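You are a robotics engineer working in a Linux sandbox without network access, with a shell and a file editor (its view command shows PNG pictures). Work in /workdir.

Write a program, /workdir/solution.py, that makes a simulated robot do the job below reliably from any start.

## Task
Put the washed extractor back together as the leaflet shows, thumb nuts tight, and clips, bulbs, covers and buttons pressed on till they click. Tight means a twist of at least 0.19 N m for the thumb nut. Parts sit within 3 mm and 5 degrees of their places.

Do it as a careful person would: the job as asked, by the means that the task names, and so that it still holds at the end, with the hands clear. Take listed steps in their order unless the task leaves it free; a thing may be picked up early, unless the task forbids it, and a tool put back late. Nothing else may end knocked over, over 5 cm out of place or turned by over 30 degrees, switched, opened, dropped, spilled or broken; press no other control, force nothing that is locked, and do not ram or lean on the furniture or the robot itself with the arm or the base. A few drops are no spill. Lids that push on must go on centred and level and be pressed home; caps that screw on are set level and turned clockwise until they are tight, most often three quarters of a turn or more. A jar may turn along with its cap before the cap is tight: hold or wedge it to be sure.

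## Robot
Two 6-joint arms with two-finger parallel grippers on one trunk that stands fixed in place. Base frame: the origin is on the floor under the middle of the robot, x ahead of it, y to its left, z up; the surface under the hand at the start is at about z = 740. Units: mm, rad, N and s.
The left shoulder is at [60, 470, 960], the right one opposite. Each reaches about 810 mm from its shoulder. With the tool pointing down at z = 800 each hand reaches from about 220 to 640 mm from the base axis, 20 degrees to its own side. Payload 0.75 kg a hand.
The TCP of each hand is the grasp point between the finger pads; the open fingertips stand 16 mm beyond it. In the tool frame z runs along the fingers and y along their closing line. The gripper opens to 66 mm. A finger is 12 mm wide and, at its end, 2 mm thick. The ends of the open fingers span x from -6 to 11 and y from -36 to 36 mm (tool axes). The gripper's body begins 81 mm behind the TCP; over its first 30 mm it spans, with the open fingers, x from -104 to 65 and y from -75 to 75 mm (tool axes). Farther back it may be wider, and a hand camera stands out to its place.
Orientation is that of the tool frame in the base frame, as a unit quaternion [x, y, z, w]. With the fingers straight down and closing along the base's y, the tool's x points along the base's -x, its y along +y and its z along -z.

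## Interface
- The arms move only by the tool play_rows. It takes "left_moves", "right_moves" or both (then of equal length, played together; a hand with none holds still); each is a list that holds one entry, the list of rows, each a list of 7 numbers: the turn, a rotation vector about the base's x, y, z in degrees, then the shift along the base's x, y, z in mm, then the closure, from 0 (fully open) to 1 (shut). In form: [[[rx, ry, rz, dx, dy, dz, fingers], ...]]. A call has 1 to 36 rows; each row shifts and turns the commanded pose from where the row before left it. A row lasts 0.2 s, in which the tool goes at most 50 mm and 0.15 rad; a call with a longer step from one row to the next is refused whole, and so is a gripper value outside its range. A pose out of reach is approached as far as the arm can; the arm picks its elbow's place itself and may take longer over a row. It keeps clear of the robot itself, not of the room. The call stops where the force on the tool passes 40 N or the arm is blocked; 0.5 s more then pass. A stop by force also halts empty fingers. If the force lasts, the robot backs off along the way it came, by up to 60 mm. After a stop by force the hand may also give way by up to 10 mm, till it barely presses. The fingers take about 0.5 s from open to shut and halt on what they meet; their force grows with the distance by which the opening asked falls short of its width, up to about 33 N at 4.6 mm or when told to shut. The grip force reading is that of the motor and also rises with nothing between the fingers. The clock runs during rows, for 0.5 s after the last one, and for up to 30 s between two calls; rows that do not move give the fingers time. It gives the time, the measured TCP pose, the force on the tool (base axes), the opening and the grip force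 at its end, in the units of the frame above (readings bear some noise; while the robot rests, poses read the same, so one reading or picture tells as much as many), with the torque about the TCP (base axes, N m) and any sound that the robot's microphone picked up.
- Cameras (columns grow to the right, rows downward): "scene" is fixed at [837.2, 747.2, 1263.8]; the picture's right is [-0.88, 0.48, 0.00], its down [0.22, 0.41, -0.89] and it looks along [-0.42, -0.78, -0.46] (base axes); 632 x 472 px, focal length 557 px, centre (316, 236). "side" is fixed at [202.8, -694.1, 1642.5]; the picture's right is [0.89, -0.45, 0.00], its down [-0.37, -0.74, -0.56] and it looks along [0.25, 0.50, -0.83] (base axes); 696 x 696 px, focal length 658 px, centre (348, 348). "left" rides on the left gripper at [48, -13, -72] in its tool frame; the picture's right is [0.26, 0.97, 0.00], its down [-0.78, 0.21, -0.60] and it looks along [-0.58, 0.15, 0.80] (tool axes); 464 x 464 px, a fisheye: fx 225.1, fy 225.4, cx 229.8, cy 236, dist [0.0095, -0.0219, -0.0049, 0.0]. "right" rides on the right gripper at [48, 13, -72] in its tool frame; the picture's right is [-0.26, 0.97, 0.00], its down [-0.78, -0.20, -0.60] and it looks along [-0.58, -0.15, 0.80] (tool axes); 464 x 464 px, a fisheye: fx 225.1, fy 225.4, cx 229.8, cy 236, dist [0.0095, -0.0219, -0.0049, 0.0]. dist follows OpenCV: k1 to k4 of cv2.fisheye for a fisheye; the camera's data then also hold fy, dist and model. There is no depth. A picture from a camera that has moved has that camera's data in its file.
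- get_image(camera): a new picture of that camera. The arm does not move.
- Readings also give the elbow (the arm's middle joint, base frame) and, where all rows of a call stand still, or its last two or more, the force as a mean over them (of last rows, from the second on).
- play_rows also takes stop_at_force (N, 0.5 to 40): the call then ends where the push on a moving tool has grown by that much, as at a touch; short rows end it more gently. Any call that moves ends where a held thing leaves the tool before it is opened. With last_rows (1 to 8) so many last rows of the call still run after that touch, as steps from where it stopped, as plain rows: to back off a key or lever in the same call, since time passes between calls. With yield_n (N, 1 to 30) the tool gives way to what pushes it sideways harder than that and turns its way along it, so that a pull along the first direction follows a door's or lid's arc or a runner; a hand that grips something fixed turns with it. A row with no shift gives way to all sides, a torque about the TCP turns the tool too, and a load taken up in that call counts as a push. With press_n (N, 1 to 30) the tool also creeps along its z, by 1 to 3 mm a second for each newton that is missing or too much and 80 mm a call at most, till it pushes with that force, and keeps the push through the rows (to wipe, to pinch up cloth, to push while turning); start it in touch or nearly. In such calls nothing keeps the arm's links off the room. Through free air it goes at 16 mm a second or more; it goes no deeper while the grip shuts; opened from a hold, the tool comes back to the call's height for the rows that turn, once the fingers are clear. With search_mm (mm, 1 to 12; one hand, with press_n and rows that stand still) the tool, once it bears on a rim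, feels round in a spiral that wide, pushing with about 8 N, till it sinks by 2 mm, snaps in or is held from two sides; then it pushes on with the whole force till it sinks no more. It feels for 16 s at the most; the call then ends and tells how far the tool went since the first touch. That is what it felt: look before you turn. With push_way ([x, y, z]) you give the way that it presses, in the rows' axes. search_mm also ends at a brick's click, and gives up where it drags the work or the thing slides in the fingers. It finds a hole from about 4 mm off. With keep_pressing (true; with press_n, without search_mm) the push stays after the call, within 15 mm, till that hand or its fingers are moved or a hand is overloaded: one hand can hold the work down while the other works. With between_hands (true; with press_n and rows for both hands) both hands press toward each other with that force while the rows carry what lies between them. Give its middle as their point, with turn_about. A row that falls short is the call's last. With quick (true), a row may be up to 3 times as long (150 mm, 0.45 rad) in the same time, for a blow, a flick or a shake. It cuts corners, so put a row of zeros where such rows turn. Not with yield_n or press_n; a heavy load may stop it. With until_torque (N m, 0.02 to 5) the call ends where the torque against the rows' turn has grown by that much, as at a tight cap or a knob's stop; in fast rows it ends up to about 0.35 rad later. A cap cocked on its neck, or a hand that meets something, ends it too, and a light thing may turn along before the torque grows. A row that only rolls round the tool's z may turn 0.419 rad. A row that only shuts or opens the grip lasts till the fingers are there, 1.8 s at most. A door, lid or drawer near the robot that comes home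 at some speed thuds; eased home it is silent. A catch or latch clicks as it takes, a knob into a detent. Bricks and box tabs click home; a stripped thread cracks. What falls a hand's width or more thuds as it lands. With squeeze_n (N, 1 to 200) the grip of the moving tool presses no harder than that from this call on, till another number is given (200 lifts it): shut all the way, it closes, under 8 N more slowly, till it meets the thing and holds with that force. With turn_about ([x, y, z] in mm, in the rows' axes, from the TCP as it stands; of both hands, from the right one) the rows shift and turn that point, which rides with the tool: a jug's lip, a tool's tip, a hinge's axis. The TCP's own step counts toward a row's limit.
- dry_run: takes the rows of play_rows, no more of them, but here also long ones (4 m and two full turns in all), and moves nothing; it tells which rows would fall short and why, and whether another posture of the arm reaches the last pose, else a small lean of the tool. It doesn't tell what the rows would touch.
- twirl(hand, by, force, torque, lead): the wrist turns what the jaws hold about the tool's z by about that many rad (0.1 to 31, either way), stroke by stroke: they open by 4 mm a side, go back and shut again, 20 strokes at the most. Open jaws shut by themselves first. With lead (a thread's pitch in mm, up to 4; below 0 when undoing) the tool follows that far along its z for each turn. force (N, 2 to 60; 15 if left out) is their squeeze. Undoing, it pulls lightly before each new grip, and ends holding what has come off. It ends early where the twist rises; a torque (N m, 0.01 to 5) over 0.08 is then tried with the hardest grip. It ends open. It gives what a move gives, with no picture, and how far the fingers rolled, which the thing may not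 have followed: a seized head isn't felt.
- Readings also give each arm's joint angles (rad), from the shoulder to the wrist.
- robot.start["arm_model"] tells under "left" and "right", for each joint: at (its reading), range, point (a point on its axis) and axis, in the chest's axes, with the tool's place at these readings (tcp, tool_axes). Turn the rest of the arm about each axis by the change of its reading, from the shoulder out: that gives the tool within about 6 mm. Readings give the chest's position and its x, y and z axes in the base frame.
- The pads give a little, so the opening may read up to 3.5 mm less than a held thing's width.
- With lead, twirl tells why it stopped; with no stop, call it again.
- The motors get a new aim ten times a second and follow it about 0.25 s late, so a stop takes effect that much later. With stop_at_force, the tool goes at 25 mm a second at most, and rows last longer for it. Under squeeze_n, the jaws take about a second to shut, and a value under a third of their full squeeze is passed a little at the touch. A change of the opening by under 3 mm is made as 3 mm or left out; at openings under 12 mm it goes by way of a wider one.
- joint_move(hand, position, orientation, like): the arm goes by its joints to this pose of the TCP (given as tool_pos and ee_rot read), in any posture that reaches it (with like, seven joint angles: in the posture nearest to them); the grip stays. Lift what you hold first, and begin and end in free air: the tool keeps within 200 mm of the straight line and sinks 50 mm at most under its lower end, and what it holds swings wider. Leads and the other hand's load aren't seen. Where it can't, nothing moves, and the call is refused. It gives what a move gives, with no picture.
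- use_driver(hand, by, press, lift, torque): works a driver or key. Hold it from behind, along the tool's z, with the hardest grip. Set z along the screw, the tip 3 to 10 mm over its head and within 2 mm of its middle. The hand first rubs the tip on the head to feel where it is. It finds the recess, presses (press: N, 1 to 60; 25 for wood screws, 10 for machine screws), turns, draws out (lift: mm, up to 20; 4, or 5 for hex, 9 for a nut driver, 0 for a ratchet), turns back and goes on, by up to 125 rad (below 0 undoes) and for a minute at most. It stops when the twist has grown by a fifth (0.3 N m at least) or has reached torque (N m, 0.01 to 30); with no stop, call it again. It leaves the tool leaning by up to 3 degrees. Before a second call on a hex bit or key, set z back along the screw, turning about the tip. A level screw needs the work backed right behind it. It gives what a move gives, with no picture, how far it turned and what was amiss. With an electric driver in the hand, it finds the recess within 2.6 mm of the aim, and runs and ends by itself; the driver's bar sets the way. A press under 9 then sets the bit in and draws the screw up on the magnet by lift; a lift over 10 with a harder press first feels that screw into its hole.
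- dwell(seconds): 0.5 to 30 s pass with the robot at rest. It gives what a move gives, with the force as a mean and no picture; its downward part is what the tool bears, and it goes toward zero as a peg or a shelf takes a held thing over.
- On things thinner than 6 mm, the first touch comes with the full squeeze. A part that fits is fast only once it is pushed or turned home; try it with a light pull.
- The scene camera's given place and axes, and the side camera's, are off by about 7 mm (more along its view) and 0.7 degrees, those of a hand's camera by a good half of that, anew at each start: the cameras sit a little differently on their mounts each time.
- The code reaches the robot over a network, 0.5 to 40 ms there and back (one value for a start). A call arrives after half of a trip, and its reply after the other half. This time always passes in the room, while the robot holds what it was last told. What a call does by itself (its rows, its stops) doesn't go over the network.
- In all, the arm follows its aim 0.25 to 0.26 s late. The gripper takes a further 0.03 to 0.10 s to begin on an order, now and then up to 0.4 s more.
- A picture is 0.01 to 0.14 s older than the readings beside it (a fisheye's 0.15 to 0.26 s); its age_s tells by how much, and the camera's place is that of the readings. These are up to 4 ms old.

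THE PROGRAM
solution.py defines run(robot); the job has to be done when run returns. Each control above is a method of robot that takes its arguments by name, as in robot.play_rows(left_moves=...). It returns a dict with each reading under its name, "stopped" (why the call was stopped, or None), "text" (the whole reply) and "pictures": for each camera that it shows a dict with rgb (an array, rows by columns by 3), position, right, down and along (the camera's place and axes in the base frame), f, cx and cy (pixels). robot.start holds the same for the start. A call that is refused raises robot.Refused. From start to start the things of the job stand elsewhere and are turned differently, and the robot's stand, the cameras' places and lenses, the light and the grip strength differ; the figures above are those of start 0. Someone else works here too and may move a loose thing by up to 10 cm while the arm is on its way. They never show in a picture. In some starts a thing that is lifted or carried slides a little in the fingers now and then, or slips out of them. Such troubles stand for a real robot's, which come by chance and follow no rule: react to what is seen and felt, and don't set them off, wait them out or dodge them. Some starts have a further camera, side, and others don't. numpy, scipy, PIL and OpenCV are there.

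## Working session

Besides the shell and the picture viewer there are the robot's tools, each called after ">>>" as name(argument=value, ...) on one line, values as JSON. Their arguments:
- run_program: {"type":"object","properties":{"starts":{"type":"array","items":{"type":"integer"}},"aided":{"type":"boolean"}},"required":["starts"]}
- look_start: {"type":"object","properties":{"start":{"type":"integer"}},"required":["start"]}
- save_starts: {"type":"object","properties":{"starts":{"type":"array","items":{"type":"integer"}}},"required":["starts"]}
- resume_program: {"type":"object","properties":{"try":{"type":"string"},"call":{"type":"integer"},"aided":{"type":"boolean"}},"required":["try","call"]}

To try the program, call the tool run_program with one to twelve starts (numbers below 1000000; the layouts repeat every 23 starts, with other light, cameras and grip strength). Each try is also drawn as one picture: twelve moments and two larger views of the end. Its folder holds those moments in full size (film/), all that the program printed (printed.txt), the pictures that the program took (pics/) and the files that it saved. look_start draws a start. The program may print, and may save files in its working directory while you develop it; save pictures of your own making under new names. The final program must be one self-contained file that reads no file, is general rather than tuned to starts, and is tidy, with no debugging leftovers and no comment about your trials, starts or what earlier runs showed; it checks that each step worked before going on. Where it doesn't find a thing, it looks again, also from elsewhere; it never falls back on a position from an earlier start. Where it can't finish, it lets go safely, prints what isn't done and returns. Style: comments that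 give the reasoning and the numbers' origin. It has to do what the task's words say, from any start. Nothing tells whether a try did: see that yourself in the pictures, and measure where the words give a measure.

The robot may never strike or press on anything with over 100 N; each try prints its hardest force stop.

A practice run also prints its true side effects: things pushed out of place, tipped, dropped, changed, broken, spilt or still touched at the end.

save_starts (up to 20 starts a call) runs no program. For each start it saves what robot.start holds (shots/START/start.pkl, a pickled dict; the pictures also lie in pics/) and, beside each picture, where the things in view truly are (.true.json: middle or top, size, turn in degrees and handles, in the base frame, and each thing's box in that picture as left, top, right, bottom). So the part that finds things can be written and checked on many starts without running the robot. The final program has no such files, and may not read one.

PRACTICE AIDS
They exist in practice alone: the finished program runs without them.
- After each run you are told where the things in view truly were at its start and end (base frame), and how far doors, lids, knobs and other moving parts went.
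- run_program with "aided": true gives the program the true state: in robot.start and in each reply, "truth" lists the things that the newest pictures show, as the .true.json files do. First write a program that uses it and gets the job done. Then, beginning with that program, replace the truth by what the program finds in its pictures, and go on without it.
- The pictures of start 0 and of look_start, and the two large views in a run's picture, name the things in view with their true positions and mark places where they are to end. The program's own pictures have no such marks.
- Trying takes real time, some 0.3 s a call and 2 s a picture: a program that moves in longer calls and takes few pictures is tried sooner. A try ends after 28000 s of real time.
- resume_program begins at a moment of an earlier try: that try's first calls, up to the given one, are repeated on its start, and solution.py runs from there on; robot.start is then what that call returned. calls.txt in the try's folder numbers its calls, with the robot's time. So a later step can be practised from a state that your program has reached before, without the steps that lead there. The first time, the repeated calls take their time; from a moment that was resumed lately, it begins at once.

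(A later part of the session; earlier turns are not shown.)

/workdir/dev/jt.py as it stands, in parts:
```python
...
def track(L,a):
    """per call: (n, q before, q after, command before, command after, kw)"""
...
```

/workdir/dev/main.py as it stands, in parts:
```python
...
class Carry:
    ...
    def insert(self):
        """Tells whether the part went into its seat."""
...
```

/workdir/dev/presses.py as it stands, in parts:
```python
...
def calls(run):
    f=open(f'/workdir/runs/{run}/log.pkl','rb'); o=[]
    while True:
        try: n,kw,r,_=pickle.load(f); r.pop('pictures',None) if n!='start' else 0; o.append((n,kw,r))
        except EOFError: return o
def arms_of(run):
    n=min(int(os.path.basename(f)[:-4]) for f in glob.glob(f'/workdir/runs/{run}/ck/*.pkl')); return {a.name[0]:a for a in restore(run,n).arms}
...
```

```bash
cd /workdir; cat src/35_parts.py src/30_body.py
```

```text
# ----------------------------------------------------------------------------------------------
# The loose parts. Sizes are measured in the hand cameras' pictures; a part's origin is the middle
# of its foot.
# ----------------------------------------------------------------------------------------------

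TRAY_FLOOR = 4.0
# Tones: mixes of red, green and blue in which a part is lighter than what lies round it. Those
# that sum to zero are blind to shadows.
YELLOWISH, REDDISH, GREENISH, BLUISH, TEAL = (1, 0, -1), (1, -1, 0), (-0.5, 1, -0.5), (0, -1, 1), (-1, 0.5, 0.5)
DARK, LIGHT = (-0.33, -0.33, -0.33), (1, 0, 0)


class Kind:
    """solids: its shape; marks: edges on its upper side; face: points where it has its colour
    (red, green and blue in shares of 300); contrast: its tone against the table or a tray, in
    log units; period: the turn after which it looks the same, 0 if it is round."""

    def __init__(self, name, solids, marks, face, colour, tone, contrast, period=0.0, plain=()):
        self.name, self.solids, self.marks, self.face = name, [*solids, *plain], marks, face[:, :3]
        self.colour, self.tone, self.contrast, self.period = np.array(colour), tone, contrast, period
        self.toned, self.plain = solids, plain  # the plain solids have another colour
        self.rims = np.vstack([s.rim(z) for s in self.solids for z in (s.low, s.high)])
        self.height, self.radius = self.rims[:, 2].max(), np.hypot(*self.rims[:, :2].T).max()

    def edges(self, picture, things=(), toned=True):
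        """For a Fit: the outline, in the part's tone or in any change of colour, and the marks."""
        def in_view(T):
            eye = apply(inverse(T), picture.pose[:3, 3])
            groups = [(outline(self.toned, self.plain, eye), self.tone if toned else None)]
            groups += [(outline(self.plain, self.toned, eye), None)] if self.plain else []
            groups += [(marks[marks[:, 2] < eye[2] - 15], tone) for marks, tone in self.marks]
            return [(E[picture.unhidden(apply(T, E[:, :3]), things)], tone) for E, tone in groups if len(E)]

        return in_view

    def evidence(self, picture, edges, T, shifts):
        """For each shift of the part at T: how many of its edge samples show their contrast, and
        how many are in view."""
        shown = count = np.zeros(len(shifts))
        for samples, tone in edges(T):
            strength, free = picture.strengths(T, samples, shifts, tone, self.contrast)
            shown, count = shown + (free * strength).sum(1), count + free.sum(1)
        return shown, count

    def locate(self, picture, edges, guesses, shifts, fit, odds=None):
        """The best fit from the places where the edges show best; edge fitting alone would catch
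        on a mesh or a tray's rim. `fit` refines a pose; `odds` tells how much support an unlikely
        one has to have beyond the others."""
        def score(T, shifts=np.zeros((1, 3))):
            shown, count = self.evidence(picture, edges, T, shifts)
            return shown - (0.35 + (odds(T) if odds else 0)) * count

        scores = [score(T, shifts) for T in guesses]
        fits = [fit(shifted(guesses[i], shifts[scores[i].argmax()])) for i in np.argsort([-s.max() for s in scores])[:3]]
        return max(fits, key=lambda f: score(f.pose)[0] + 0.5 * f.support * f.count)

    def clearness(self, picture, edges, fit):
        """From 0 to 1: how well a fit's edges lie on those of the picture, and show their
        contrast. A mesh frays a third of them."""
        shown, count = self.evidence(picture, edges, fit.pose, np.zeros((1, 3)))
        frayed = any(tone is MESH for _, tone in self.marks)
        return float(min(1, fit.support * min(1, shown[0] / max(0.85 * count[0], 1)) * (1.45 if frayed else 1)))

    def likeness(self, picture, T, things=()):
        """From 0 to 1: how well the colour fits."""
        spots = apply(T, self.face)
        spots = spots[picture.sees(spots, things)]
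        if len(spots) < 3:
            return 0.0
        colour = np.median(picture.sample(picture.raw, picture.pixels(spots)), 0) / picture.cast + 1e-3
        if norm(self.colour - 100) < 10 and (colour.mean() > 90 if self.tone is DARK else colour.mean() < 50):
            return 0.0  # black and grey differ in lightness alone
        allowed = 7 + 0.2 * norm(self.colour - 100)
        return float(np.exp(-0.5 * (norm(300 * colour / colour.sum() - self.colour) / allowed) ** 2))


def button(name, colour, tone, contrast):
    return Kind(name + " button", [Cylinder(10, 0, 18)], [(circle(0, 0, 18, 10), None)], circle(0, 0, 18, 4), colour, tone, contrast)


EARS = [(0, -65), (0, 65)]
IMPELLER = Kind("impeller", [Cylinder(50, 0, 28)], [(np.vstack([circle(0, 0, 28, 41, 5), circle(0, 0, 18, 11), circle(0, 0, 18, 3.2)]), None)],
                circle(0, 0, 28, 45), (63, 93, 143), BLUISH, 0.3)
GUARD = Kind("guard", [Cylinder(57, 0, 3), Cylinder(10, 3, 20)] + [Cylinder(11, 0, 3, *e) for e in EARS],
             [(np.vstack([circle(0, 0, 20, 10)] + [circle(*e, 3, 3.4) for e in EARS]), None)], circle(0, 0, 20, 5), (101, 100, 99), REDDISH, 0.12, np.pi)
CHARCOAL = Kind("charcoal filter", [Box(34, 55, 0, 8), Box(4, 19.5, 8, 23)], [(rectangle(0, 0, 8, 29.3, 50.5), MESH)], rectangle(0, 0, 8, 22, 42), (97, 98, 105), DARK, 0.7, np.pi)
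GREASE = Kind("grease filter", [Box(40, 55, 0, 5), Box(4, 22, 5, 22)], [(rectangle(0, 0, 5, 34.7, 49.9), MESH)], rectangle(0, 0, 5, 26, 42), (97, 99, 104), REDDISH, 0.14, np.pi)
CUP = Kind("grease cup", [Box(30.2, 17.1, 27, 30.5, corner=6.5), Box(28.3, 16.7, 0, 27, corner=6.5)],
           [(hole(Box(27.4, 14.1, 0, 0, corner=2.5).rim(31.8)), LIGHT)], rectangle(0, 0, 30, 27, 14), (150, 100, 50), YELLOWISH, 0.6, np.pi)
NUT = Kind("thumb nut", [Cylinder(12.4, 3.5, 15), Cylinder(7.5, 0, 3.5)], [(hole(circle(0, 0, 15, 3.15)), LIGHT), (circle(0, 0, 15, 12.4), None)], circle(0, 0, 15, 7.5), (134, 112, 54), YELLOWISH, 0.6)
CLIP = Kind("clip", [Cylinder(14.5, 0, 2.5), Cylinder(7.8, 2.5, 19)], [], circle(0, 0, 19, 4), (97, 98, 105), DARK, 0.6)
BULB = Kind("bulb", [Cylinder(8.1, 9.4, 24.3), Cylinder(6.7, 24.3, 26.6), Cylinder(5.2, 26.6, 28.8)], [(circle(0, 0, 28.8, 5), None)],
            np.vstack([circle(0, 0, z, 3) for z in (15, 21)]), (122, 112, 66), YELLOWISH, 0.4, plain=[Cylinder(6.1, 0, 9.4)])
COVER = Kind("lamp cover", [Cylinder(21.5, 0, 35)], [(circle(0, 0, 35, 21.5), None)], circle(0, 0, 35, 12), (96, 100, 104), LIGHT, 0.25)
BUTTONS = {"red": button("red", (182, 61, 57), REDDISH, 0.7), "green": button("green", (82, 141, 77), GREENISH, 0.35),
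           "yellow": button("yellow", (145, 123, 33), YELLOWISH, 0.9)}
PALE = (GUARD, GREASE, COVER, *BUTTONS.values())  # their tone doesn't tell them from the body
COUNTS = {IMPELLER: 1, GUARD: 1, CHARCOAL: 2, GREASE: 2, CUP: 1, NUT: 3, CLIP: 2, BULB: 2, COVER: 2, **{b: 1 for b in BUTTONS.values()}}


def aligned(kind, T, like):
    """Of the poses in which the part looks as at T, the one turned most nearly like another."""
    D = T[:3, :3].T @ like[:3, :3]
    spin = np.arctan2(D[1, 0] - D[0, 1], D[0, 0] + D[1, 1])
    return T @ pose(rot_z(spin - wrap(spin, kind.period) if kind.period else spin))


class Sighting:
    def __init__(self, kind, T, merit):
        self.kind, self.pose, self.merit = kind, T, merit

    @property
    def middle(self):
        return apply(self.pose, (0, 0, self.kind.height / 2))


def is_lying(T):
    return bool(abs(T[2, 2]) < 0.5)


def lying(kind, middle, yaw, floor):
    """A round part on its side, its top toward yaw; its x points down."""
    R = rot_z(yaw) @ rot_y(np.pi / 2)
    return pose(R, np.array([*middle[:2], floor + kind.radius]) - R[:, 2] * kind.height / 2)


def floor_under(picture, middle, radius):
    """The trays are teal; the table is grey."""
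    ring = circle(middle[0], middle[1], TABLE, radius + 4)[:, :3]
    colour = picture.sample(picture.raw, picture.pixels(ring[picture.sees(ring)])) / picture.cast
    return TABLE + TRAY_FLOOR * (len(colour) > 0 and np.mean(colour[:, 1] > 1.11 * colour[:, 0]) > 0.4)


class PlanView:
    """A picture laid on a level plane a little over the table, in logs of its colours."""
    STEP = 2.5

    def __init__(self, picture, height, around, span, things):
        self.grid = level_grid(around[:2] - span, around[:2] + span, TABLE + height, self.STEP)
        uv = picture.pixels(self.grid)
        self.logs = np.log(picture.sample(picture.raw, uv) / picture.cast + 15)
        self.free = picture.sample(picture.free, uv).astype(np.float32)
        for solids, T in things:
            back = inverse(T)
            self.free.flat[hidden(solids, apply(back, self.grid.reshape(-1, 3)), apply(back, picture.pose[:3, 3]))] = 0

    def blobs(self, kind):
        """Places and turns at which a band just inside the part's footprint is lighter in the
        part's tone than a band just outside."""
        skip = 2 if kind.radius > 40 else 1
        tone, free = (self.logs @ np.array(kind.tone, np.float32))[::skip, ::skip], self.free[::skip, ::skip].copy()
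        best, turn = np.zeros_like(tone), np.zeros_like(tone)
        for yaw, bands in footprints(kind, skip * self.STEP):
            means = []
            for band in bands:
                total, share = (cv2.filter2D(a, -1, band, borderType=cv2.BORDER_CONSTANT) for a in (tone * free, free))
                means.append(np.where(share > 0.5, total / np.maximum(share, 0.5), np.nan))
            score = np.nan_to_num(means[0] - means[1]) / kind.contrast
            best, turn = np.maximum(best, score), np.where(score > best, yaw, turn)
        peaks = np.argwhere((best > 0.45) & (best == cv2.dilate(best, np.ones((9, 9)))))
        return [(self.grid[skip * i, skip * j], turn[i, j]) for i, j in sorted(peaks, key=lambda ij: -best[tuple(ij)])[:6]]


@functools.cache
def footprints(kind, step):
    half, out = step * np.ceil((kind.radius + 9) / step), []
    window = level_grid((-half, -half), (half + 1, half + 1), 0, step)
    for yaw in np.arange(0, kind.period + 1e-3, 10 * DEG)[:18]:
        off = np.min([s.beside(window.reshape(-1, 3) @ rot_z(yaw)) for s in kind.solids], 0).reshape(window.shape[:2])
        out.append((yaw, [(band / band.sum()).astype(np.float32) for band in ((off < -1) & (off > -7), (off > 3) & (off < 9))]))
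    return out


def spread_out(span, step, first, second):
    """Shifts on a round grid in the plane of two directions."""
    a, b = np.mgrid[-span:span + 0.01:step, -span:span + 0.01:step].reshape(2, -1, 1)
    return (a * first + b * second)[np.hypot(a, b)[:, 0] <= span]


def fit_resting(picture, kind, guess, things, span=0.0, turns=(0,), leeway=1.0):
    """Fit a part that rests on a level surface, whose height is known to a millimetre or two. It
    may lie so many mm from the guess, turned by about one of these degrees. Where the part is
    expected, its colour gets some leeway."""
    spins, edges, middle = kind.period > 0 or is_lying(guess), kind.edges(picture, things, kind is not GUARD), apply(guess, (0, 0, kind.height / 2))
    spread = [10, 10, 1.2, 0.3 * DEG, 0.3 * DEG, (20 if spins else 0.1) * DEG]

    def fit(T):
        return Fit(picture, T, edges, (4, 3, 2) if span else (7, 4, 3, 2), T, spread, doubt=0.3)

    guesses = [turned(guess, rot_z(a * DEG), middle) for a in (turns if spins else (0,))]
    best = kind.locate(picture, edges, guesses, spread_out(span, 1.5, *np.eye(3)[:2]), fit) if span else fit(guess)
    in_view = picture.sees(apply(best.pose, kind.rims[:, :3]), things).mean()
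    return Sighting(kind, best.pose, kind.clearness(picture, edges, best) * min(1, leeway * kind.likeness(picture, best.pose, things)) * min(1, 1.3 * in_view))


def fit_held(picture, kind, guess, pad, things):
    """Fit a part between the pads. It can slide there and pivot about their closing line, but
    hardly move otherwise; it is taken to have stayed as it was unless the picture says it hasn't."""
    edges, axes = kind.edges(picture, things, kind not in PALE), picture.tool[:3, :3]

    def fit(T, slide=3.0, pivot=4.0):
        return Fit(picture, T, edges, (4, 3, 2, 2), T, [slide, 0.7, slide, 0.7 * DEG, pivot * DEG, 1.2 * DEG], axes, doubt=0.3)

    def odds(T):  # a small part's outline tells little of its pivot
        return 5 * norm(gap(guess, T)[3:]) / kind.radius

    still = fit(guess, 1.0, 1.0 if kind.radius < 25 else 2.5)
    if still.support > 0.88:
        return still
    pivots = [turned(guess, from_rotvec(axes[:, 1] * a * DEG), pad) for a in np.arange(-48, 49, 4 if kind.radius > 25 else 8)]
    moved = kind.locate(picture, edges, pivots, spread_out(10.5, 1.5, axes[:, 0], axes[:, 2]), fit, odds)
    return moved if moved.support > still.support + 0.07 + odds(moved.pose) else still


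def detect(picture, kinds, around, span, things):
    """The parts of these kinds that the picture shows within a span of a place, each with a merit."""
    out, plans = [], {}
    for kind in kinds:
        height = 5 if kind.solids[0].high < 10 else 18 if kind.solids[0].high >= 28 else 10
        if height not in plans:
            plans[height] = PlanView(picture, height, around, span, things)
        for middle, yaw in plans[height].blobs(kind):
            floor = floor_under(picture, middle, kind.radius)
            upright = pose(rot_z(yaw), [*middle[:2], floor])
            if kind is BULB:  # the blob is its glass alone
                guesses = [(lying(kind, middle, 0, floor), 6, range(0, 360, 20)), (upright, 9, (0,))]
            else:  # the cup is so tall that its blob tells little
                guesses = [(upright, 12, range(0, 180, 12)) if kind is CUP else (upright, 0, (0,))]
            out += [fit_resting(picture, kind, T, things, off, turns) for T, off, turns in guesses if kind.likeness(picture, T, things) > 0.05]
    for sighting in out:  # on its side, seen from its end, a bulb looks much as if it stood
        sighting.merit *= 0.65 if sighting.kind is BULB and not is_lying(sighting.pose) else 1
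    return [s for s in out if s.merit > 0.25]


# ----------------------------------------------------------------------------------------------
# The extractor's body, measured in the hand cameras' pictures. Its frame: x along the long side,
# y toward the back (away from the buttons), z = 0 in the top face.
# ----------------------------------------------------------------------------------------------

TABLE = 740.0
BODY_HEIGHT = 52.3
BODY_HALF = (179.5, 112.7)
FAN = (0.0, 32.3)
WELLS = [(-120.0, 32.3), (120.0, 32.3)]
POCKET = (62.1, -82.8)
STUDS = [(0.0, -32.7), (0.0, 97.3)]
PEGS = [(-120.0, -32.7), (120.0, -32.7)]
SOCKETS = [(-148.0, -81.0), (148.0, -81.0)]
DISCS = {"red": (-11.8, -79.9), "green": (-49.8, -79.9), "yellow": (-87.9, -79.9)}
OPENINGS = ([Cylinder(54.4, -40, 0, *FAN), Box(31.85, 18.9, -20, 0, *POCKET)] + [Box(42, 57.15, -30, 0, *w) for w in WELLS]
            + [Cylinder(13.4, 0, 0, *d) for d in DISCS.values()])
TOP_EDGES = np.vstack([rectangle(0, 0, 0, *BODY_HALF, 5)] + [hole(o.rim(0)) for o in OPENINGS])


class Casing(Box):
    def crossing(self, P, D):
        """What lies in a well can be seen through its opening."""
        enter, leave = super().crossing(P, D)
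        within = np.flatnonzero((self.beside(P) < 0) & (P[:, 2] < 0))
        if len(within):
            through = within[distance(OPENINGS, P[within] - D[within] * P[within, 2:] / D[within, 2:]) < 1e-6]
            leave[through] = enter[through]
        return enter, leave


BODY = [Casing(*BODY_HALF, -BODY_HEIGHT, 0)]


def level_grid(low, high, z, step):
    """Points on a level plane; rows go along y, columns along x."""
    x, y = np.meshgrid(np.arange(low[0], high[0], step), np.arange(low[1], high[1], step))
    return np.stack([x, y, np.full(x.shape, float(z))], -1)


def body_guesses(picture):
    """Rough poses of the body: where the picture, laid on the top face's plane, is white on the
    face and darker in its openings and round it."""
    step, z = 5.0, TABLE + BODY_HEIGHT
    grid = level_grid((0, -650), (950, 650), z, step)
    uv = picture.pixels(grid)
    pale, free = picture.sample(picture.pale(), uv), picture.sample(picture.free, uv)
    white = np.percentile(pale[free > 0], 95)
    evidence = (np.clip((pale / white - 0.8) / 0.12, -1, 1) * free).astype(np.float32)
    window = level_grid((-240, -240), (241, 241), 0, step)
    found = []
    for yaw in np.arange(0, 360, 5) * DEG:
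        P = window.reshape(-1, 3) @ rot_z(yaw)
        outside = BODY[0].beside(P)
        face = (outside < 0) & (distance(OPENINGS, P) > 0)
        template = np.where(face, 1, -1.0 * (outside < 20)).astype(np.float32).reshape(window.shape[:2])
        _, score, _, (column, row) = cv2.minMaxLoc(cv2.filter2D(evidence, -1, template, borderType=cv2.BORDER_CONSTANT))
        found.append((score, pose(rot_z(yaw), grid[row, column])))
    return [T for _, T in sorted(found, key=lambda f: -f[0])[:4]]


def fit_body(picture, guess, spread, reaches, things=()):
    """Fit the top face's edges. White spreads over a darker neighbour by about 0.28 px."""
    pale = picture.pale()
    return Fit(picture, guess, lambda T: [(TOP_EDGES[picture.unhidden(apply(T, TOP_EDGES[:, :3]), things)], pale)],
               reaches, guess, spread, bleed=0.28)


def colour_cast(pictures, body):
    """The colour that the white top face takes on, where it isn't overexposed."""
    spots = level_grid((-170, -105), (170, 105), 0, 8).reshape(-1, 3)
    spots = apply(body, spots[distance(OPENINGS, spots) > 6])
    seen = np.vstack([p.sample(p.raw, p.pixels(spots[p.sees(spots)])) for p in pictures]).astype(np.float32)
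    seen = seen[(seen.max(1) < 250) & (seen.min(1) > 120)]
    return np.median(seen / seen.mean(1, keepdims=True), 0) if len(seen) > 20 else np.ones(3, np.float32)


def search_body(picture, guesses, things=()):
    """The best fit from guesses that may be a few centimetres and degrees off."""
    best = None
    for guess in guesses:
        for shift in ((0, 0, 0), (0, 0, 15), (0, 0, -15), (12, 12, 0), (-12, 12, 0), (12, -12, 0), (-12, -12, 0)):
            fit = fit_body(picture, shifted(guess, shift), [30] * 3 + [0.1] * 3, (14, 10, 7, 5, 3, 2, 2), things)
            if best is None or fit.support * fit.count > best.support * best.count:
                best = fit
            if best.support > 0.8 and best.count > 150:
                return best
    return best
```

```bash
cd /workdir; cat src/20_picture.py; cat dev/harness.py dev/fake.py; cat tools/sum.sh tools/ev.sh
```

```text
# ----------------------------------------------------------------------------------------------
# Shapes. A solid is an upright cylinder or box; an edge sample is a point and a tangent, with the
# top face on the tangent's left.
# ----------------------------------------------------------------------------------------------

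def line(a, b, step=4.0):
    a, b = np.array(a, float), np.array(b, float)
    count = max(2, int(norm(b - a) / step))
    share = (np.arange(count)[:, None] + 1) / (count + 1)
    return np.hstack([a + share * (b - a), np.tile((b - a) / norm(b - a), (count, 1))])


def circle(x, y, z, r, step=3.0):
    a = np.linspace(0, 2 * np.pi, max(16, int(2 * np.pi * r / step)), endpoint=False)
    return np.stack([x + r * np.cos(a), y + r * np.sin(a), z + 0 * a, -np.sin(a), np.cos(a), 0 * a], 1)


def rectangle(x, y, z, half_x, half_y, step=4.0):
    corners = [(x + i * half_x, y + j * half_y, z) for i, j in ((-1, -1), (1, -1), (1, 1), (-1, 1))]
    return np.vstack([line(corners[i - 1], corners[i], step) for i in range(4)])


def hole(edges):
    return edges * [1, 1, 1, -1, -1, -1]


class Cylinder:
    def __init__(self, radius, low, high, x=0.0, y=0.0):
        self.radius, self.low, self.high, self.middle = radius, low, high, np.array([x, y])

    def rim(self, z):
        return circle(*self.middle, z, self.radius, max(2.0, self.radius / 10))

    def uprights(self, eye):
        """Where the side's outline stands as seen from the eye."""
        d = eye[:2] - self.middle
        half = np.arccos(min(self.radius / (norm(d) + 1e-9), 1))
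        return [self.middle + self.radius * rot_z(np.arctan2(d[1], d[0]) + s * half)[:2, 0] for s in (-1, 1)]

    def beside(self, P):
        return np.hypot(*(P[:, :2] - self.middle).T) - self.radius

    def crossing(self, P, D):
        """The stretch of each ray P + t D that lies within the outline."""
        p, d = P[:, :2] - self.middle, D[:, :2]
        a, b = (d * d).sum(1) + 1e-12, (p * d).sum(1)
        root = np.sqrt(np.maximum(b * b - a * ((p * p).sum(1) - self.radius ** 2), 0))
        return (-b - root) / a, (-b + root) / a


class Box:
    def __init__(self, half_x, half_y, low, high, x=0.0, y=0.0, corner=0.0):
        self.half, self.low, self.high, self.middle = np.array([half_x, half_y]), low, high, np.array([x, y])
        self.corner = corner  # the radius of its upright edges

    def rim(self, z):
        edges = rectangle(*self.middle, z, *self.half)
        return edges[self.beside(edges) < 0.2]

    def uprights(self, eye):
        axes = [self.middle + (self.half - self.corner) * (i, j) for i in (-1, 1) for j in (-1, 1)]
        return [u for a in axes for u in Cylinder(self.corner, 0, 0, *a).uprights(eye)] if self.corner else axes

    def beside(self, P):
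        d = np.abs(P[:, :2] - self.middle) - self.half + self.corner
        return np.hypot(*np.maximum(d, 0).T) + np.minimum(d.max(1), 0) - self.corner

    def crossing(self, P, D):
        ends = (np.array([-self.half, self.half])[:, None] + self.middle - P[:, :2]) / (D[:, :2] + 1e-9)
        return ends.min(0).max(1), ends.max(0).min(1)


def distance(solids, P):
    """From each point to the nearest solid; below zero inside one."""
    out = np.full(len(P), np.inf)
    for solid in solids:
        a, b = solid.beside(P), np.maximum(solid.low - P[:, 2], P[:, 2] - solid.high)
        out = np.minimum(out, np.hypot(np.maximum(a, 0), np.maximum(b, 0)) + np.minimum(np.maximum(a, b), 0))
    return out


def hidden(solids, P, eye):
    """Which points have more than a millimetre of solid between them and the eye."""
    D = eye - P
    length, out = np.linalg.norm(D, axis=1), np.zeros(len(P), bool)
    for solid in solids:
        enter, leave = solid.crossing(P, D)
        ends = (np.array([[solid.low], [solid.high]]) - P[:, 2]) / (D[:, 2] + 1e-9)
        inside = np.minimum(np.minimum(leave, ends.max(0)), 1) - np.maximum(np.maximum(enter, ends.min(0)), 0)
        out |= inside * length > 1
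    return out


def outline(solids, others, eye):
    """The edge samples that bound some solids as seen from the eye, less those behind others."""
    E = np.vstack([s.rim(z) for s in solids for z in (s.low, s.high)]
                  + [line((*u, s.low), (*u, s.high), 2) for s in solids if s.high - s.low > 4 for u in s.uprights(eye)])
    across = np.cross(eye - E[:, :3], E[:, 3:])
    across /= np.linalg.norm(across, axis=1, keepdims=True) + 1e-9
    left, right = (hidden(solids, 2 * (E[:, :3] + 0.6 * s * across) - eye, eye) for s in (1, -1))
    return np.where(right[:, None], hole(E), E)[(left != right) & ~hidden(others, E[:, :3], eye)]


# ----------------------------------------------------------------------------------------------
# Pictures and edge fitting
# ----------------------------------------------------------------------------------------------

MESH = "mesh"  # as a tone: the picture's texture


class Picture:
    """A hand camera's fisheye picture. Points are given in the camera's frame."""

    def __init__(self, data):
        self.raw = np.asarray(data["rgb"], np.uint8)
        self.cast = np.ones(3, np.float32)
        self.focal = np.array([data["f"], data.get("fy", data["f"])])
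        self.centre = np.array([data["cx"], data["cy"]])
        self.dist = np.array(data["dist"])
        axes = np.array([data["right"], data["down"], data["along"]]).T
        self.pose = self.given = pose(Rotation.from_matrix(axes).as_matrix(), data["position"])
        self.free = self.disc = np.zeros(self.raw.shape[:2], np.uint8)  # free: the lens's disc less the fingers
        cv2.circle(self.disc, tuple(int(c) for c in self.centre), 233, 1, -1)
        self.disc[[0, 1, -2, -1]] = self.disc[:, [0, 1, -2, -1]] = 0

    def logs(self):
        """The logs of the colours, a little blurred; in them a contrast is the same in light and shade."""
        return cv2.GaussianBlur(np.log(self.raw + np.float32(15)), (0, 0), 0.8)

    def texture(self):
        """High on a mesh, which varies in two directions at once; low on faces and straight edges."""
        both = cv2.GaussianBlur(np.sqrt(cv2.cornerMinEigenVal(self.logs.mean(2), 5, 3).clip(0)), (0, 0), 2.2)
        return 150 * both / (cv2.blur(cv2.dilate(both, np.ones((21, 21))), (9, 9)) + 0.008)

    def pale(self):
        """High for white alone."""
        return np.minimum.reduce(cv2.split(self.raw)).astype(np.float32)

    def _stretch(self, angle):
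        a, k = np.minimum(angle * angle, 1.7), self.dist
        return 1 + a * (k[0] + a * (k[1] + a * (k[2] + a * k[3])))

    def project(self, P):
        r = np.hypot(P[..., 0], P[..., 1]) + 1e-9
        angle = np.arctan2(r, P[..., 2])
        return P[..., :2] * (angle * self._stretch(angle) / r)[..., None] * self.focal + self.centre

    def ray(self, uv):
        x = (np.asarray(uv, float) - self.centre) / self.focal
        angle = r = np.hypot(x[..., 0], x[..., 1]) + 1e-9
        for _ in range(6):
            angle = r / self._stretch(angle)
        return np.concatenate([x * (np.sin(angle) / r)[..., None], np.cos(angle)[..., None]], -1)

    @staticmethod
    def sample(image, uv):
        """The image's values at a list or a grid of pixels."""
        if not uv.size:
            return np.zeros(uv.shape[:-1] + image.shape[2:], image.dtype)
        if uv.ndim == 2:  # OpenCV takes rows of limited length
            return np.concatenate([Picture.sample(image, uv[None, i:i + 30000])[0] for i in range(0, len(uv), 30000)])
        return cv2.remap(image, uv.astype(np.float32), None, cv2.INTER_LINEAR)

    def pixels(self, points):
        """The pixels of points in the base frame."""
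        return self.project(apply(inverse(self.pose), points))

    def unhidden(self, points, things):
        """Which points lie clear of the things, each its solids and its pose."""
        shown = np.ones(len(points), bool)
        for solids, T in things:
            back = inverse(T)
            shown &= ~hidden(solids, apply(back, points), apply(back, self.pose[:3, 3]))
        return shown

    def sees(self, points, things=()):
        """Which points lie clear of the fingers too."""
        return (self.sample(self.free, self.pixels(points)) > 0) & self.unhidden(points, things)

    def strengths(self, T, edges, shifts, tone, contrast):
        """For each shift of a thing at T and each of its edge samples: how much of its contrast
        the picture has there (0 to 1), and whether the fingers leave it in view."""
        P = apply(T, edges[:, :3])
        along = self.pixels(P + 0.1 * edges[:, 3:] @ T[:3, :3].T) - self.pixels(P)
        across = 1.8 * along[:, ::-1] * [1, -1] / (np.linalg.norm(along, axis=1, keepdims=True) + 1e-9)
        uv, image = self.pixels(P + shifts[:, None]), self.texture if tone is MESH else self.logs
        step = self.sample(image, uv + across) - self.sample(image, uv - across)
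        if tone is MESH:
            strength = step / 25
        else:
            strength = np.linalg.norm(step, axis=2) / 0.3 if tone is None else step @ np.float32(tone) / min(0.7 * contrast, 0.4)
        return strength.clip(0, 1), self.sample(self.free, uv)

    def offsets(self, T, edges, reach, tone):
        """For each edge sample of a thing at T (base frame): how far along its normal the picture
        has an edge (px), how steep that is, and how the offset changes with a small motion of the
        thing in its own axes. With a tone (a mix of the colours, or an image) only a rise of it
        toward the face counts, without one any change of colour."""
        M = inverse(self.pose) @ T
        P = apply(M, edges[:, :3])
        uv = self.project(P)
        slopes = np.stack([self.project(P + 0.01 * axis) - uv for axis in M[:3, :3].T], 1) * 100
        along = (slopes * edges[:, 3:, None]).sum(1)
        along /= np.linalg.norm(along, axis=1, keepdims=True) + 1e-9
        normal = along[:, ::-1] * [1, -1]
        steps = np.arange(-reach - 1, reach + 1.01, 0.5)
        grid = uv[:, None] + steps[:, None] * normal[:, None]
        image = tone if isinstance(tone, np.ndarray) else self.texture if tone is MESH else self.raw
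        profile = sum(self.sample(image, grid + k * along[:, None]).astype(np.float32) for k in (-0.8, 0, 0.8)) / 3
        if isinstance(tone, tuple):
            profile = profile @ (tone / self.cast)
        rise, at = (profile[:, 3:] - profile[:, :-3]) / 1.5, (steps[3:] + steps[:-3]) / 2
        if rise.ndim == 3:
            rise = np.linalg.norm(rise, axis=2)
        peak = (rise[:, 1:-1] >= rise[:, :-2]) & (rise[:, 1:-1] > rise[:, 2:])
        merit = peak * np.maximum(rise[:, 1:-1], 0) * np.exp(-(at[1:-1] / reach) ** 2)
        best, row = merit.argmax(1) + 1, np.arange(len(uv))
        a, b, c = rise[row, best - 1], rise[row, best], rise[row, best + 1]
        offset = at[best] + np.clip(0.25 * (a - c) / np.minimum(a - 2 * b + c, -1e-6), -0.5, 0.5)
        shift = (slopes * normal[:, None]).sum(2)
        sharp = 0.45 if tone is MESH else 1  # a mesh's border is ragged
        return sharp * offset, b * (merit.max(1) > 0), sharp * np.hstack([shift, np.cross(edges[:, :3], shift)])


class Fit:
    """A thing's pose refined on the edges of a picture, looked for within so many pixels, round
    after round. `edges(T)` gives them, as pairs of samples and the tone that shows them. The prior
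    is a pose and its spread along and about the given axes. Blur and shading make a thing look a
    little larger or smaller (`bleed`, in px, give or take `doubt`), which says nothing of its distance."""

    def __init__(self, picture, T, edges, reaches, prior, spread, axes=np.eye(3), bleed=0.0, doubt=0.01):
        own = np.eye(7) / np.r_[spread, doubt][:, None]
        own[:6, :6] = own[:6, :6] @ np.kron(np.eye(2), axes.T @ T[:3, :3])
        stiffness = information = own.T @ own
        self.pose, self.support, self.count = T, 0.0, 0
        for reach in reaches:
            groups = [(samples[picture.sees(apply(self.pose, samples[:, :3]))], tone) for samples, tone in edges(self.pose)]
            seen = [picture.offsets(self.pose, samples, reach, tone) for samples, tone in groups if len(samples)]
            if not seen:
                break
            offset, slope, J = (np.concatenate(x) for x in zip(*seen))
            offset, J = offset + bleed, np.c_[J, np.ones(len(J))]
            trust, pull, x = np.clip((slope - 2.5) / 10, 0, 1), np.r_[gap(self.pose, prior), 0], np.zeros(7)  # grain stays under 2.5
            for share in (1, 0.5, 0.3, 0.2):  # outliers lose their say step by step
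                weight = 2 * trust / (1 + ((offset - J @ x) / max(reach * share, 0.6)) ** 2) ** 2
                information = J.T @ (J * weight[:, None]) + stiffness
                x = np.linalg.solve(information, J.T @ (weight * offset) + stiffness @ pull)
            self.pose = self.pose @ small(x[:6])
            agree = np.minimum(4 * trust, 1) * (np.abs(offset - J @ x) < 0.9)
            self.support, self.count = float(agree.mean()), len(offset)
        self.information = information[:6, :6]

"""dev only: notes, overlays, checkpoints"""
import os; os.environ['OPENBLAS_NUM_THREADS']='1'
import sys,pickle,glob,time,traceback,itertools; sys.path.insert(0,'/workdir/dev')
import main
from main import *
from rec import Rec
cv2.setNumThreads(1); np.set_printoptions(precision=1,suppress=True,linewidth=220)
S=dict(robot=None,f=None,n=0,base=0)
def fmt(v):
    if isinstance(v,np.ndarray):
        if v.shape==(6,): v=v/[1,1,1,DEG,DEG,DEG]
        return '['+' '.join(f'{x:.1f}' for x in v.ravel())+']'
    return f'{v:.2f}' if isinstance(v,(float,np.floating)) else str(v)
def log(*a):
    if not S['f']: S['f']=open('notes.txt','w')
    r=S['robot']; print(f"{r.n+S['base']} t{r.t:.0f}",*a,file=S['f'],flush=True)
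def note(arm,picture,tag,part=None,body_pose=None,**kw):
    if 'truth' in kw:
        T=kw.pop('truth'); r=S['robot']
        if r.truth is not None:
            if picture is None: r.get_image(camera=arm.name)
            c=[t for t in r.truth if norm(np.array(t['centre'][:2])-T[:2,3])<14 and (not part or part[0].name.split()[-1] in t['name']) and (part or 'nut' in t['name'])]
            kw['true']=' '.join(f"{t['centre']} y{t.get('yaw')} t{t.get('tilt')}".replace('.0','').replace(', ',',') for t in c)
    log(arm.name[0] if arm else '-',tag,part[0].name if part else '',' '.join(f'{k}={fmt(v)}' for k,v in kw.items()))
    if picture is not None:
        im=cv2.resize(picture.raw[...,::-1],None,fx=2,fy=2,interpolation=cv2.INTER_CUBIC)
        def dots(P,col):
            if len(P):
                for u in picture.pixels(P[:,:3]): cv2.circle(im,tuple(((u+.5)*2-.5).round().astype(int)),1,col,-1)
        if part and part[1] is not None:
            for E,t in part[0].edges(picture)(part[1]): dots(apply(part[1],E[:,:3]),(0,0,255))
        if body_pose is not None:
            P=apply(body_pose,TOP_EDGES[:,:3]); dots(P[picture.sees(P)],(0,200,0))
        os.makedirs('o',exist_ok=True); cv2.imwrite(f"o/{S['robot'].n+S['base']:04d}_{tag}.jpg",im)
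main.note=note; main.print=lambda *a:None
class Rec2(Rec):
    def __getattr__(s,name):
        call=Rec.__getattr__(s,name)
        def c(**kw):
            r=call(**kw)
            if name!='get_image':
                ex=[l for l in r['text'].split('\n') if l.strip() and not l.startswith(('time_s','left_','right_','chest','left joints','right joints','stops so far'))]
                if ex: log('   >',' | '.join(ex).replace('; the commanded pose is now the measured one','').replace(' tool went since the first touch','')[:300])
            return r
        return c
def wrap_robot(robot):
    S['robot']=Rec2(robot); return S['robot']
KINDS={k.name:k for k in COUNTS}
class P(pickle.Pickler):
    def persistent_id(s,o):
        if isinstance(o,Kind): return ('kind',o.name)
        if isinstance(o,Rec): return ('robot',)
        if isinstance(o,Seat): return ('seat',[x for st in STEPS for x in st].index(o))
class U(pickle.Unpickler):
    def persistent_load(s,i): return KINDS[i[1]] if i[0]=='kind' else S['robot'] if i[0]=='robot' else [x for st in STEPS for x in st][i[1]]
def save(job,tag):
    n=S['robot'].n+S['base']; os.makedirs('ck',exist_ok=True)
    with open(f'ck/{n}.pkl','wb') as f: P(f).dump(job)
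    log('== checkpoint',tag)
def restore(run,n):
    S['base']=n; return U(open(f'/workdir/runs/{run}/ck/{n}.pkl','rb')).load()
def full(robot,job=None):
    """the whole job, going on after a step that fails"""
    if job is None:
        robot=wrap_robot(robot); job=Job(robot); job.look_round(); sc=job.scene
        log('survey',len(sc.loose),sc.body[:2,3].round(),[(p.kind.name,p.pose[:2,3].round().tolist(),round(float(p.merit),2)) for p in sc.loose if p.merit<.6],[k.name for k in sc.missing()])
    sc=job.scene; bad=[]
    for seats in job.to_do:
        if not seats: continue
        save(job,seats[0].kind.name)
        try: job.fill(seats)
        except Exception as e:
            log('FAILED',e if isinstance(e,GiveUp) else traceback.format_exc()); bad.append(str(e)[:60])
            for a in job.arms:
                if a.closure==1: a.open(min(66,a.width+12)); a.line(raised(a.pose,35))
            for s in seats:
                P=[p for p in sc.loose if p.kind is s.kind]
                if P: sc.loose.remove(min(P,key=lambda p:norm(p.pose[:3,3]-(sc.body@s.at(0))[:3,3])))
                sc.fitted.append(Sighting(s.kind,s.at(s.depth),1))
            seats.clear()
    save(job,'end')
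    try: job.push_back()
    except Exception as e: log('FAILED',traceback.format_exc()); bad.append('back')
    job.stand_clear(job.arms); log('END',bad); print('END',bad)
"""kinematic smoke test of the whole job: python3 dev/fake.py LAYOUT..."""
import sys; sys.path.insert(0,'/workdir/dev')
from harness import *
import harness, types
from plan import scene_of
class Fake:
    Refused=RuntimeError
    def __init__(s,n):
        s.start=pickle.load(open(f'/workdir/shots/{n}/start.pkl','rb')); s.cmd={}; s.w={'left':66,'right':66}; s.t=0; s.grip=20; s.short=0
    def reply(s,text=''):
        r=dict(text=text,stopped=None,time_s=s.t)
        for k,T in s.cmd.items(): r.update({k+'_ee_rot':Rotation.from_matrix(T[:3,:3]).as_quat(),k+'_tool_pos':T[:3,3].copy(),k+'_width':s.w[k],k+'_wrist_force':[0,0,0],k+'_wrist_torque':[0,0,.4],k+'_grip_force':0})
        return r
    def dwell(s,seconds): s.t+=seconds; return s.reply()
    def get_image(s,camera): return dict(pictures={camera:s.start['pictures'][camera]},text='')
    def play_rows(s,**kw):
        k='left' if 'left_moves' in kw else 'right'; rows=kw[k+'_moves'][0]; assert 1<=len(rows)<=36
        for r in rows:
            assert norm(r[:3])*DEG<=.15 and norm(r[3:6])<=50 and 0<=r[6]<=1,r
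            T=s.cmd[k]; s.cmd[k]=pose(from_rotvec(np.array(r[:3])*DEG)@T[:3,:3],T[:3,3]+r[3:6]); s.w[k]=s.grip if r[6]==1 else 66*(1-r[6])
            s.short+=s.kin[k].reach_left(s.cmd[k])<-6
        s.t+=.2*len(rows)+.5; return s.reply()
def fitted(T): return types.SimpleNamespace(pose=T,support=1.,count=200)
main.fit_resting=lambda p,k,T,*a,**kw:Sighting(k,T,1.)
main.fit_held=lambda p,k,T,*a:fitted(T)
main.fit_body=lambda p,T,*a:fitted(T)
main.Fit=lambda p,T,*a,**kw:fitted(T)
real=harness.note; main.note=lambda arm,picture,*a,**kw:real(arm,None,*a,**kw)
close=Carry.close_on
def close_on(s,*a): F.grip=s.move.pick.width; close(s,*a)
Carry.close_on=close_on
def press(s,force): s.sounds+='heard: snap'
Arm.press=press
Arm.look=lambda s:(s.read(s.robot.dwell(seconds=.6)),types.SimpleNamespace(tool=s.pose,pose=s.pose@s.mount))[1]
for n in sys.argv[1:]:
    os.makedirs(f'/tmp/fake{n}',exist_ok=True); os.chdir(f'/tmp/fake{n}'); S['f']=None; t=time.time()
    F=Fake(n); arms,sc=scene_of(n); robot=wrap_robot(F); job=Job(robot); F.kin={a.name:a.kin for a in arms}
    for a,b in zip(job.arms,arms):
        a.kin,a.parking=b.kin,b.parking; F.cmd[a.name]=a.parking; a.dead_band=lambda:np.zeros(6)
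    for a in job.arms: a.read(F.reply())
    job.scene=sc; harness.save=lambda *a:None; print(n,end=' '); full(robot,job); print(f'   sim {F.t:.0f} cpu {time.time()-t:.0f} short {F.short}',flush=True)
#!/bin/bash
# sum.sh RUNPREFIX : events per try
for d in /workdir/runs/$1_*; do echo -n "$(basename $d | sed 's/.*start//') [$(tail -1 $d/notes.txt | cut -d' ' -f2)]: "; grep -h -E "SETBACK|FAILED|thud|left the|AGAIN|SLIDE|heard: pop|crack| search |N, over|force on|blocked|fell short" $d/notes.txt | sed -E 's/ t[0-9]+ +/ /; s/- SETBACK +why=//; s/the //g; s/no good grip on/NG/; s/ filter//; s/.heard://; s/ search .*/ search/; s/stopped in row [0-9]+ \([a-z]+ hand\)://; s/shift=//; s/\.[0-9]//g' | cut -c1-${2:-44} | awk '{$1=$1; k=$0; sub(/^[0-9]+ /,"",k); if (k==last) {n++} else {if(n)printf "x%d",n+1; n=0; printf "; %s",$0}; last=k} END{if(n)printf "x%d",n+1}'; echo; done
#!/bin/bash
# ev.sh RUN from to : compact notes between call numbers
awk -v a=$2 -v b=$3 '$1+0>=a && $1+0<=b && $1 ~ /^[0-9]+$/' /workdir/runs/$1/notes.txt | grep -v -e checkpoint | sed 's/stopped in row \([0-9]*\) ([a-z]* hand): it sank.*/sank/; s/ force=.*//; s/-0\.0\b/0/g; s/\.0\b//g; s/  */ /g; s/ thumb / /; s/ filter//' | cut -d' ' -f1,3- | awk '{ if ($3=="lower") {printf "%s", (l? "":$1" lower") substr($0,index($0,"at=")+3); l=1} else {if(l) print ""; l=0; print substr($0,1,200)} }'
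```

```bash
cd /workdir; cat dev/jt.py; cat dev/rec.py; bash tools/sum.sh 015
```

```text
"""jt.py RUN arm from to : command less reading per call"""
import sys; sys.path.insert(0,'/workdir/dev')
from presses import *
def track(L,a):
    """per call: (n, q before, q after, command before, command after, kw)"""
    a.read(L[0][2]); C=a.kin.forward(a.q); C[:3,:3]=tool_axes(0,0); out=[]
    for i,(n,kw,r) in enumerate(L[1:],1):
        if n=='get_image': continue
        q0,c0=a.q,a.kin.solve(C); a.read(r); path=[]
        if n=='play_rows' and a.name+'_moves' in kw:
            for w in kw[a.name+'_moves'][0]: C=pose(from_rotvec(np.array(w[:3])*DEG)@C[:3,:3],C[:3,3]+w[3:6]); path.append(C)
            reb=r['stopped'] or 'now the measured' in r['text']
            if 'now the measured' in r['text']: C=a.kin.forward(a.q)
            elif 'press_n' in kw: C=shifted(C,(a.kin.forward(a.q)-a.kin.forward(q0))[:3,3]); reb='press'
            out.append((i,q0,a.q,c0,a.kin.solve(C),kw,reb,a.width,a.force,path))
    return out
if __name__=='__main__':
    run=sys.argv[1]; L=calls(run); a=arms_of(run)[sys.argv[2]]
    for i,q0,q1,c0,c1,kw,reb,w,F,path in track(L,a):
        if int(sys.argv[3])<=i<=int(sys.argv[4]):
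            f=lambda v:' '.join(f'{x:5.2f}' for x in v/DEG)
            print(i,f"n{len(kw[a.name+'_moves'][0]):2d} w{w:.0f} dc",f((c1-c0)[:3]),'| dq',f((q1-q0)[:3]),'| c-q',f((c1-q1)[:5]),'|',fmt(apply(a.kin.forward(q1+a.offsets),PAD)))
import pickle,time,numpy as np
class Rec:
    """logging proxy: replies (without pixels) go to log.pkl, one pickle per call"""
    def __init__(s,robot,echo=False):
        s.r=robot; s.start=robot.start; s.Refused=robot.Refused; s.f=open('log.pkl','wb'); s.n=0; s.echo=echo; s.truth=robot.start.get('truth'); s.t=0; s.tag=''
        pickle.dump(('start',{},robot.start,''),s.f)
    def __getattr__(s,name):
        def call(**kw):
            r=getattr(s.r,name)(**kw); s.n+=1; s.t=r.get('time_s',s.t)
            if r.get('truth'): s.truth=r['truth']
            pickle.dump((name,kw,{k:v for k,v in r.items() if k!="text" or name!="get_image"},s.tag),s.f); s.f.flush()
            if name!='get_image':
                ex=[l for l in r['text'].split('\n') if not l.startswith(('time_s','left_','right_','chest','left joints','right joints'))]
                if ex and s.echo: print(f'   [{s.n} {name} t={s.t}]',' | '.join(ex))
            return r
        return call
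def load(d):
    f=open(f'/workdir/runs/{d}/log.pkl','rb'); o=[]
    while True:
        try: o.append(pickle.load(f))
        except EOFError: return o
class Replay:
    """gives the logged replies in order, whatever is asked"""
    def __init__(s,run):
        s.L=load(run); s.start=s.L[0][2]; s.i=0; s.Refused=RuntimeError; s.tag=''
    def __getattr__(s,name):
        def call(**kw):
            s.i+=1
            while s.L[s.i][0]!=name: s.i+=1
            return s.L[s.i][2]
        return call
    def things(s):
        out={}
        for n,kw,r,t in s.L[:s.i+1]:
            for t in r.get('truth') or []: out[(t['name'],tuple(t['centre']))]=t
        return list(out.values())
12 [t2853]: ; 702 > held thing left toolx8; 1217 charcoal doesn't go inx4; 1714 bulb has moved; 1901 - SLIDE [-65 29 0]; 1912 > arm was blockedx11; 1927 - SLIDE [-38 17 0]; 1936 > arm was blockedx13; 2013 - SLIDE [67 -14 0]; 2024 > arm was blockedx11; 2039 - SLIDE [33 -18 0]x3; 2071 > arm was blockedx27
22 [t2690]: ; 1049 FAILED no charcoal is in sight and in r; 1106 grease isn't where it was; 1109 r searchx3; 1119 l searchx2; 1126 r searchx3; 1136 l searchx3; 1146 r searchx3; 1156 l search; 1160 r search; 1164 l searchx2; 1171 r searchx2; 1178 l search; 1204 grease isn't where it was; 1207 r searchx4; 1220 l search; 1224 r search; 1228 l search; 1232 r searchx2; 1239 l search; 1243 r searchx2; 1250 l searchx2; 1257 r search; 1261 l search; 1265 r searchx2; 1272 l searchx2; 1279 r search; 1283 l searchx7; 1301 FAILED no grease is in sight and in rea; 1357 > force on tool passed its limit at 40; 1362 r AGAIN tilt=270; 1462 - SLIDE [-97 -56 0]; 1480 > thud, thud; 1744 > force on tool passed its limit at 40; 1749 r AGAIN tilt=07; 1764 - SLIDE [84 54 0]; 1782 > force on tool passed its limit at 40x3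; 1788 > held thing left tool; 1793 - SLIDE [20 19 -0]
3 [t2030]: ; 97 impeller has moved
4 [t2206]: ; 813 > held thing left toolx12; 1260 - SLIDE [-70 -15 0]; 1272 > arm was blockedx15; 1521 - SLIDE [65 6 0]; 1531 > arm was blockedx25
8 [t2432]: ; 348 guard has moved; 817 charcoal doesn't go inx2; 999 grease doesn't go inx2; 1266 r AGAIN tilt=270x2; 1304 r AGAIN tilt=-280; 1324 > force on tool passed its limit at 40; 1329 FAILED bulb doesn't click; 1359 r AGAIN tilt=00x3; 1425 FAILED lamp cover doesn't click
9 [t2841]: ; 120 green button isn't where it was; 146 impeller isn't where it was; 149 r search; 1055 charcoal isn't where it was; 1058 r search; 1062 l search; 1066 charcoal has moved; 1073 charcoal isn't where it was; 1077 l searchx3; 1193 grease isn't where it was; 1196 r search; 1200 l search; 1204 r search; 1208 l searchx2; 1215 r search; 1219 l search; 1223 r search; 1227 l searchx2; 1234 r searchx2; 1241 l searchx2; 1248 r search; 1252 l search; 1256 r search; 1260 l search; 1264 r search; 1268 l search; 1272 r search; 1276 l search; 1280 r search; 1284 l search; 1288 r search; 1292 l search; 1296 r search; 1300 l search; 1300 FAILED no grease is in sight and in rea; 1355 > force on tool passed its limit at 40; 1360 r AGAIN tilt=270; 1372 > force on tool passed its limit at 40; 1377 r AGAIN tilt=270; 1503 > force on tool passed its limit at 40; 1508 l AGAIN tilt=150x2; 1625 > force on tool passed its limit at 40; 1630 grease cup isn't where it was; 1633 r search; 1637 l searchx2; 1644 r search; 1648 l search; 1652 grease cup has moved; 1753 grease cup doesn't go in; 1815 > force on tool passed its limit at 40; 1817 NG red button; 1827 > force on tool passed its limit at 40; 1829 NG red button; 1857 green button has moved
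```

```bash
cd /workdir; cat > /tmp/reb.py <<'E'
import sys; sys.path.insert(0,'/workdir/dev')
from jt import *
for run in ('015_start4','015_start12','015_start9'):
    L=calls(run); A=arms_of(run)
    for nm in ('left','right'):
        T=track(L,A[nm]); k=0
        for j,(i,q0,q1,c0,c1,kw,reb,w,F,path) in enumerate(T[:-3]):
            if reb and not T[j+1][6] and not T[j+2][6] and not T[j+3][6]:
                f=lambda v:' '.join(f'{x:5.2f}' for x in v/DEG)
                txt=[l for l in L[i][2]['text'].split('\n') if l.startswith('stopped') or 'measured' in l]
                print(run[-3:],nm[0],i,'press' if 'press_n' in kw else 'stop ','search' if 'search_mm' in kw else '      ','reb' if 'now the measured' in L[i][2]['text'] else '   ',' || '.join(f((T[j+m][4]-T[j+m][2])[1:3])+f' dq2 {(T[j+m][2]-T[j+m][1])[1]/DEG:5.1f}' for m in (1,2,3)))
                k+=1
                if k>7: break
E
python3 /tmp/reb.py
```

```text
Traceback (most recent call last):
  File "/tmp/reb.py", line 6, in <module>
    T=track(L,A[nm]); k=0
              ~^^^^
KeyError: 'left'
```

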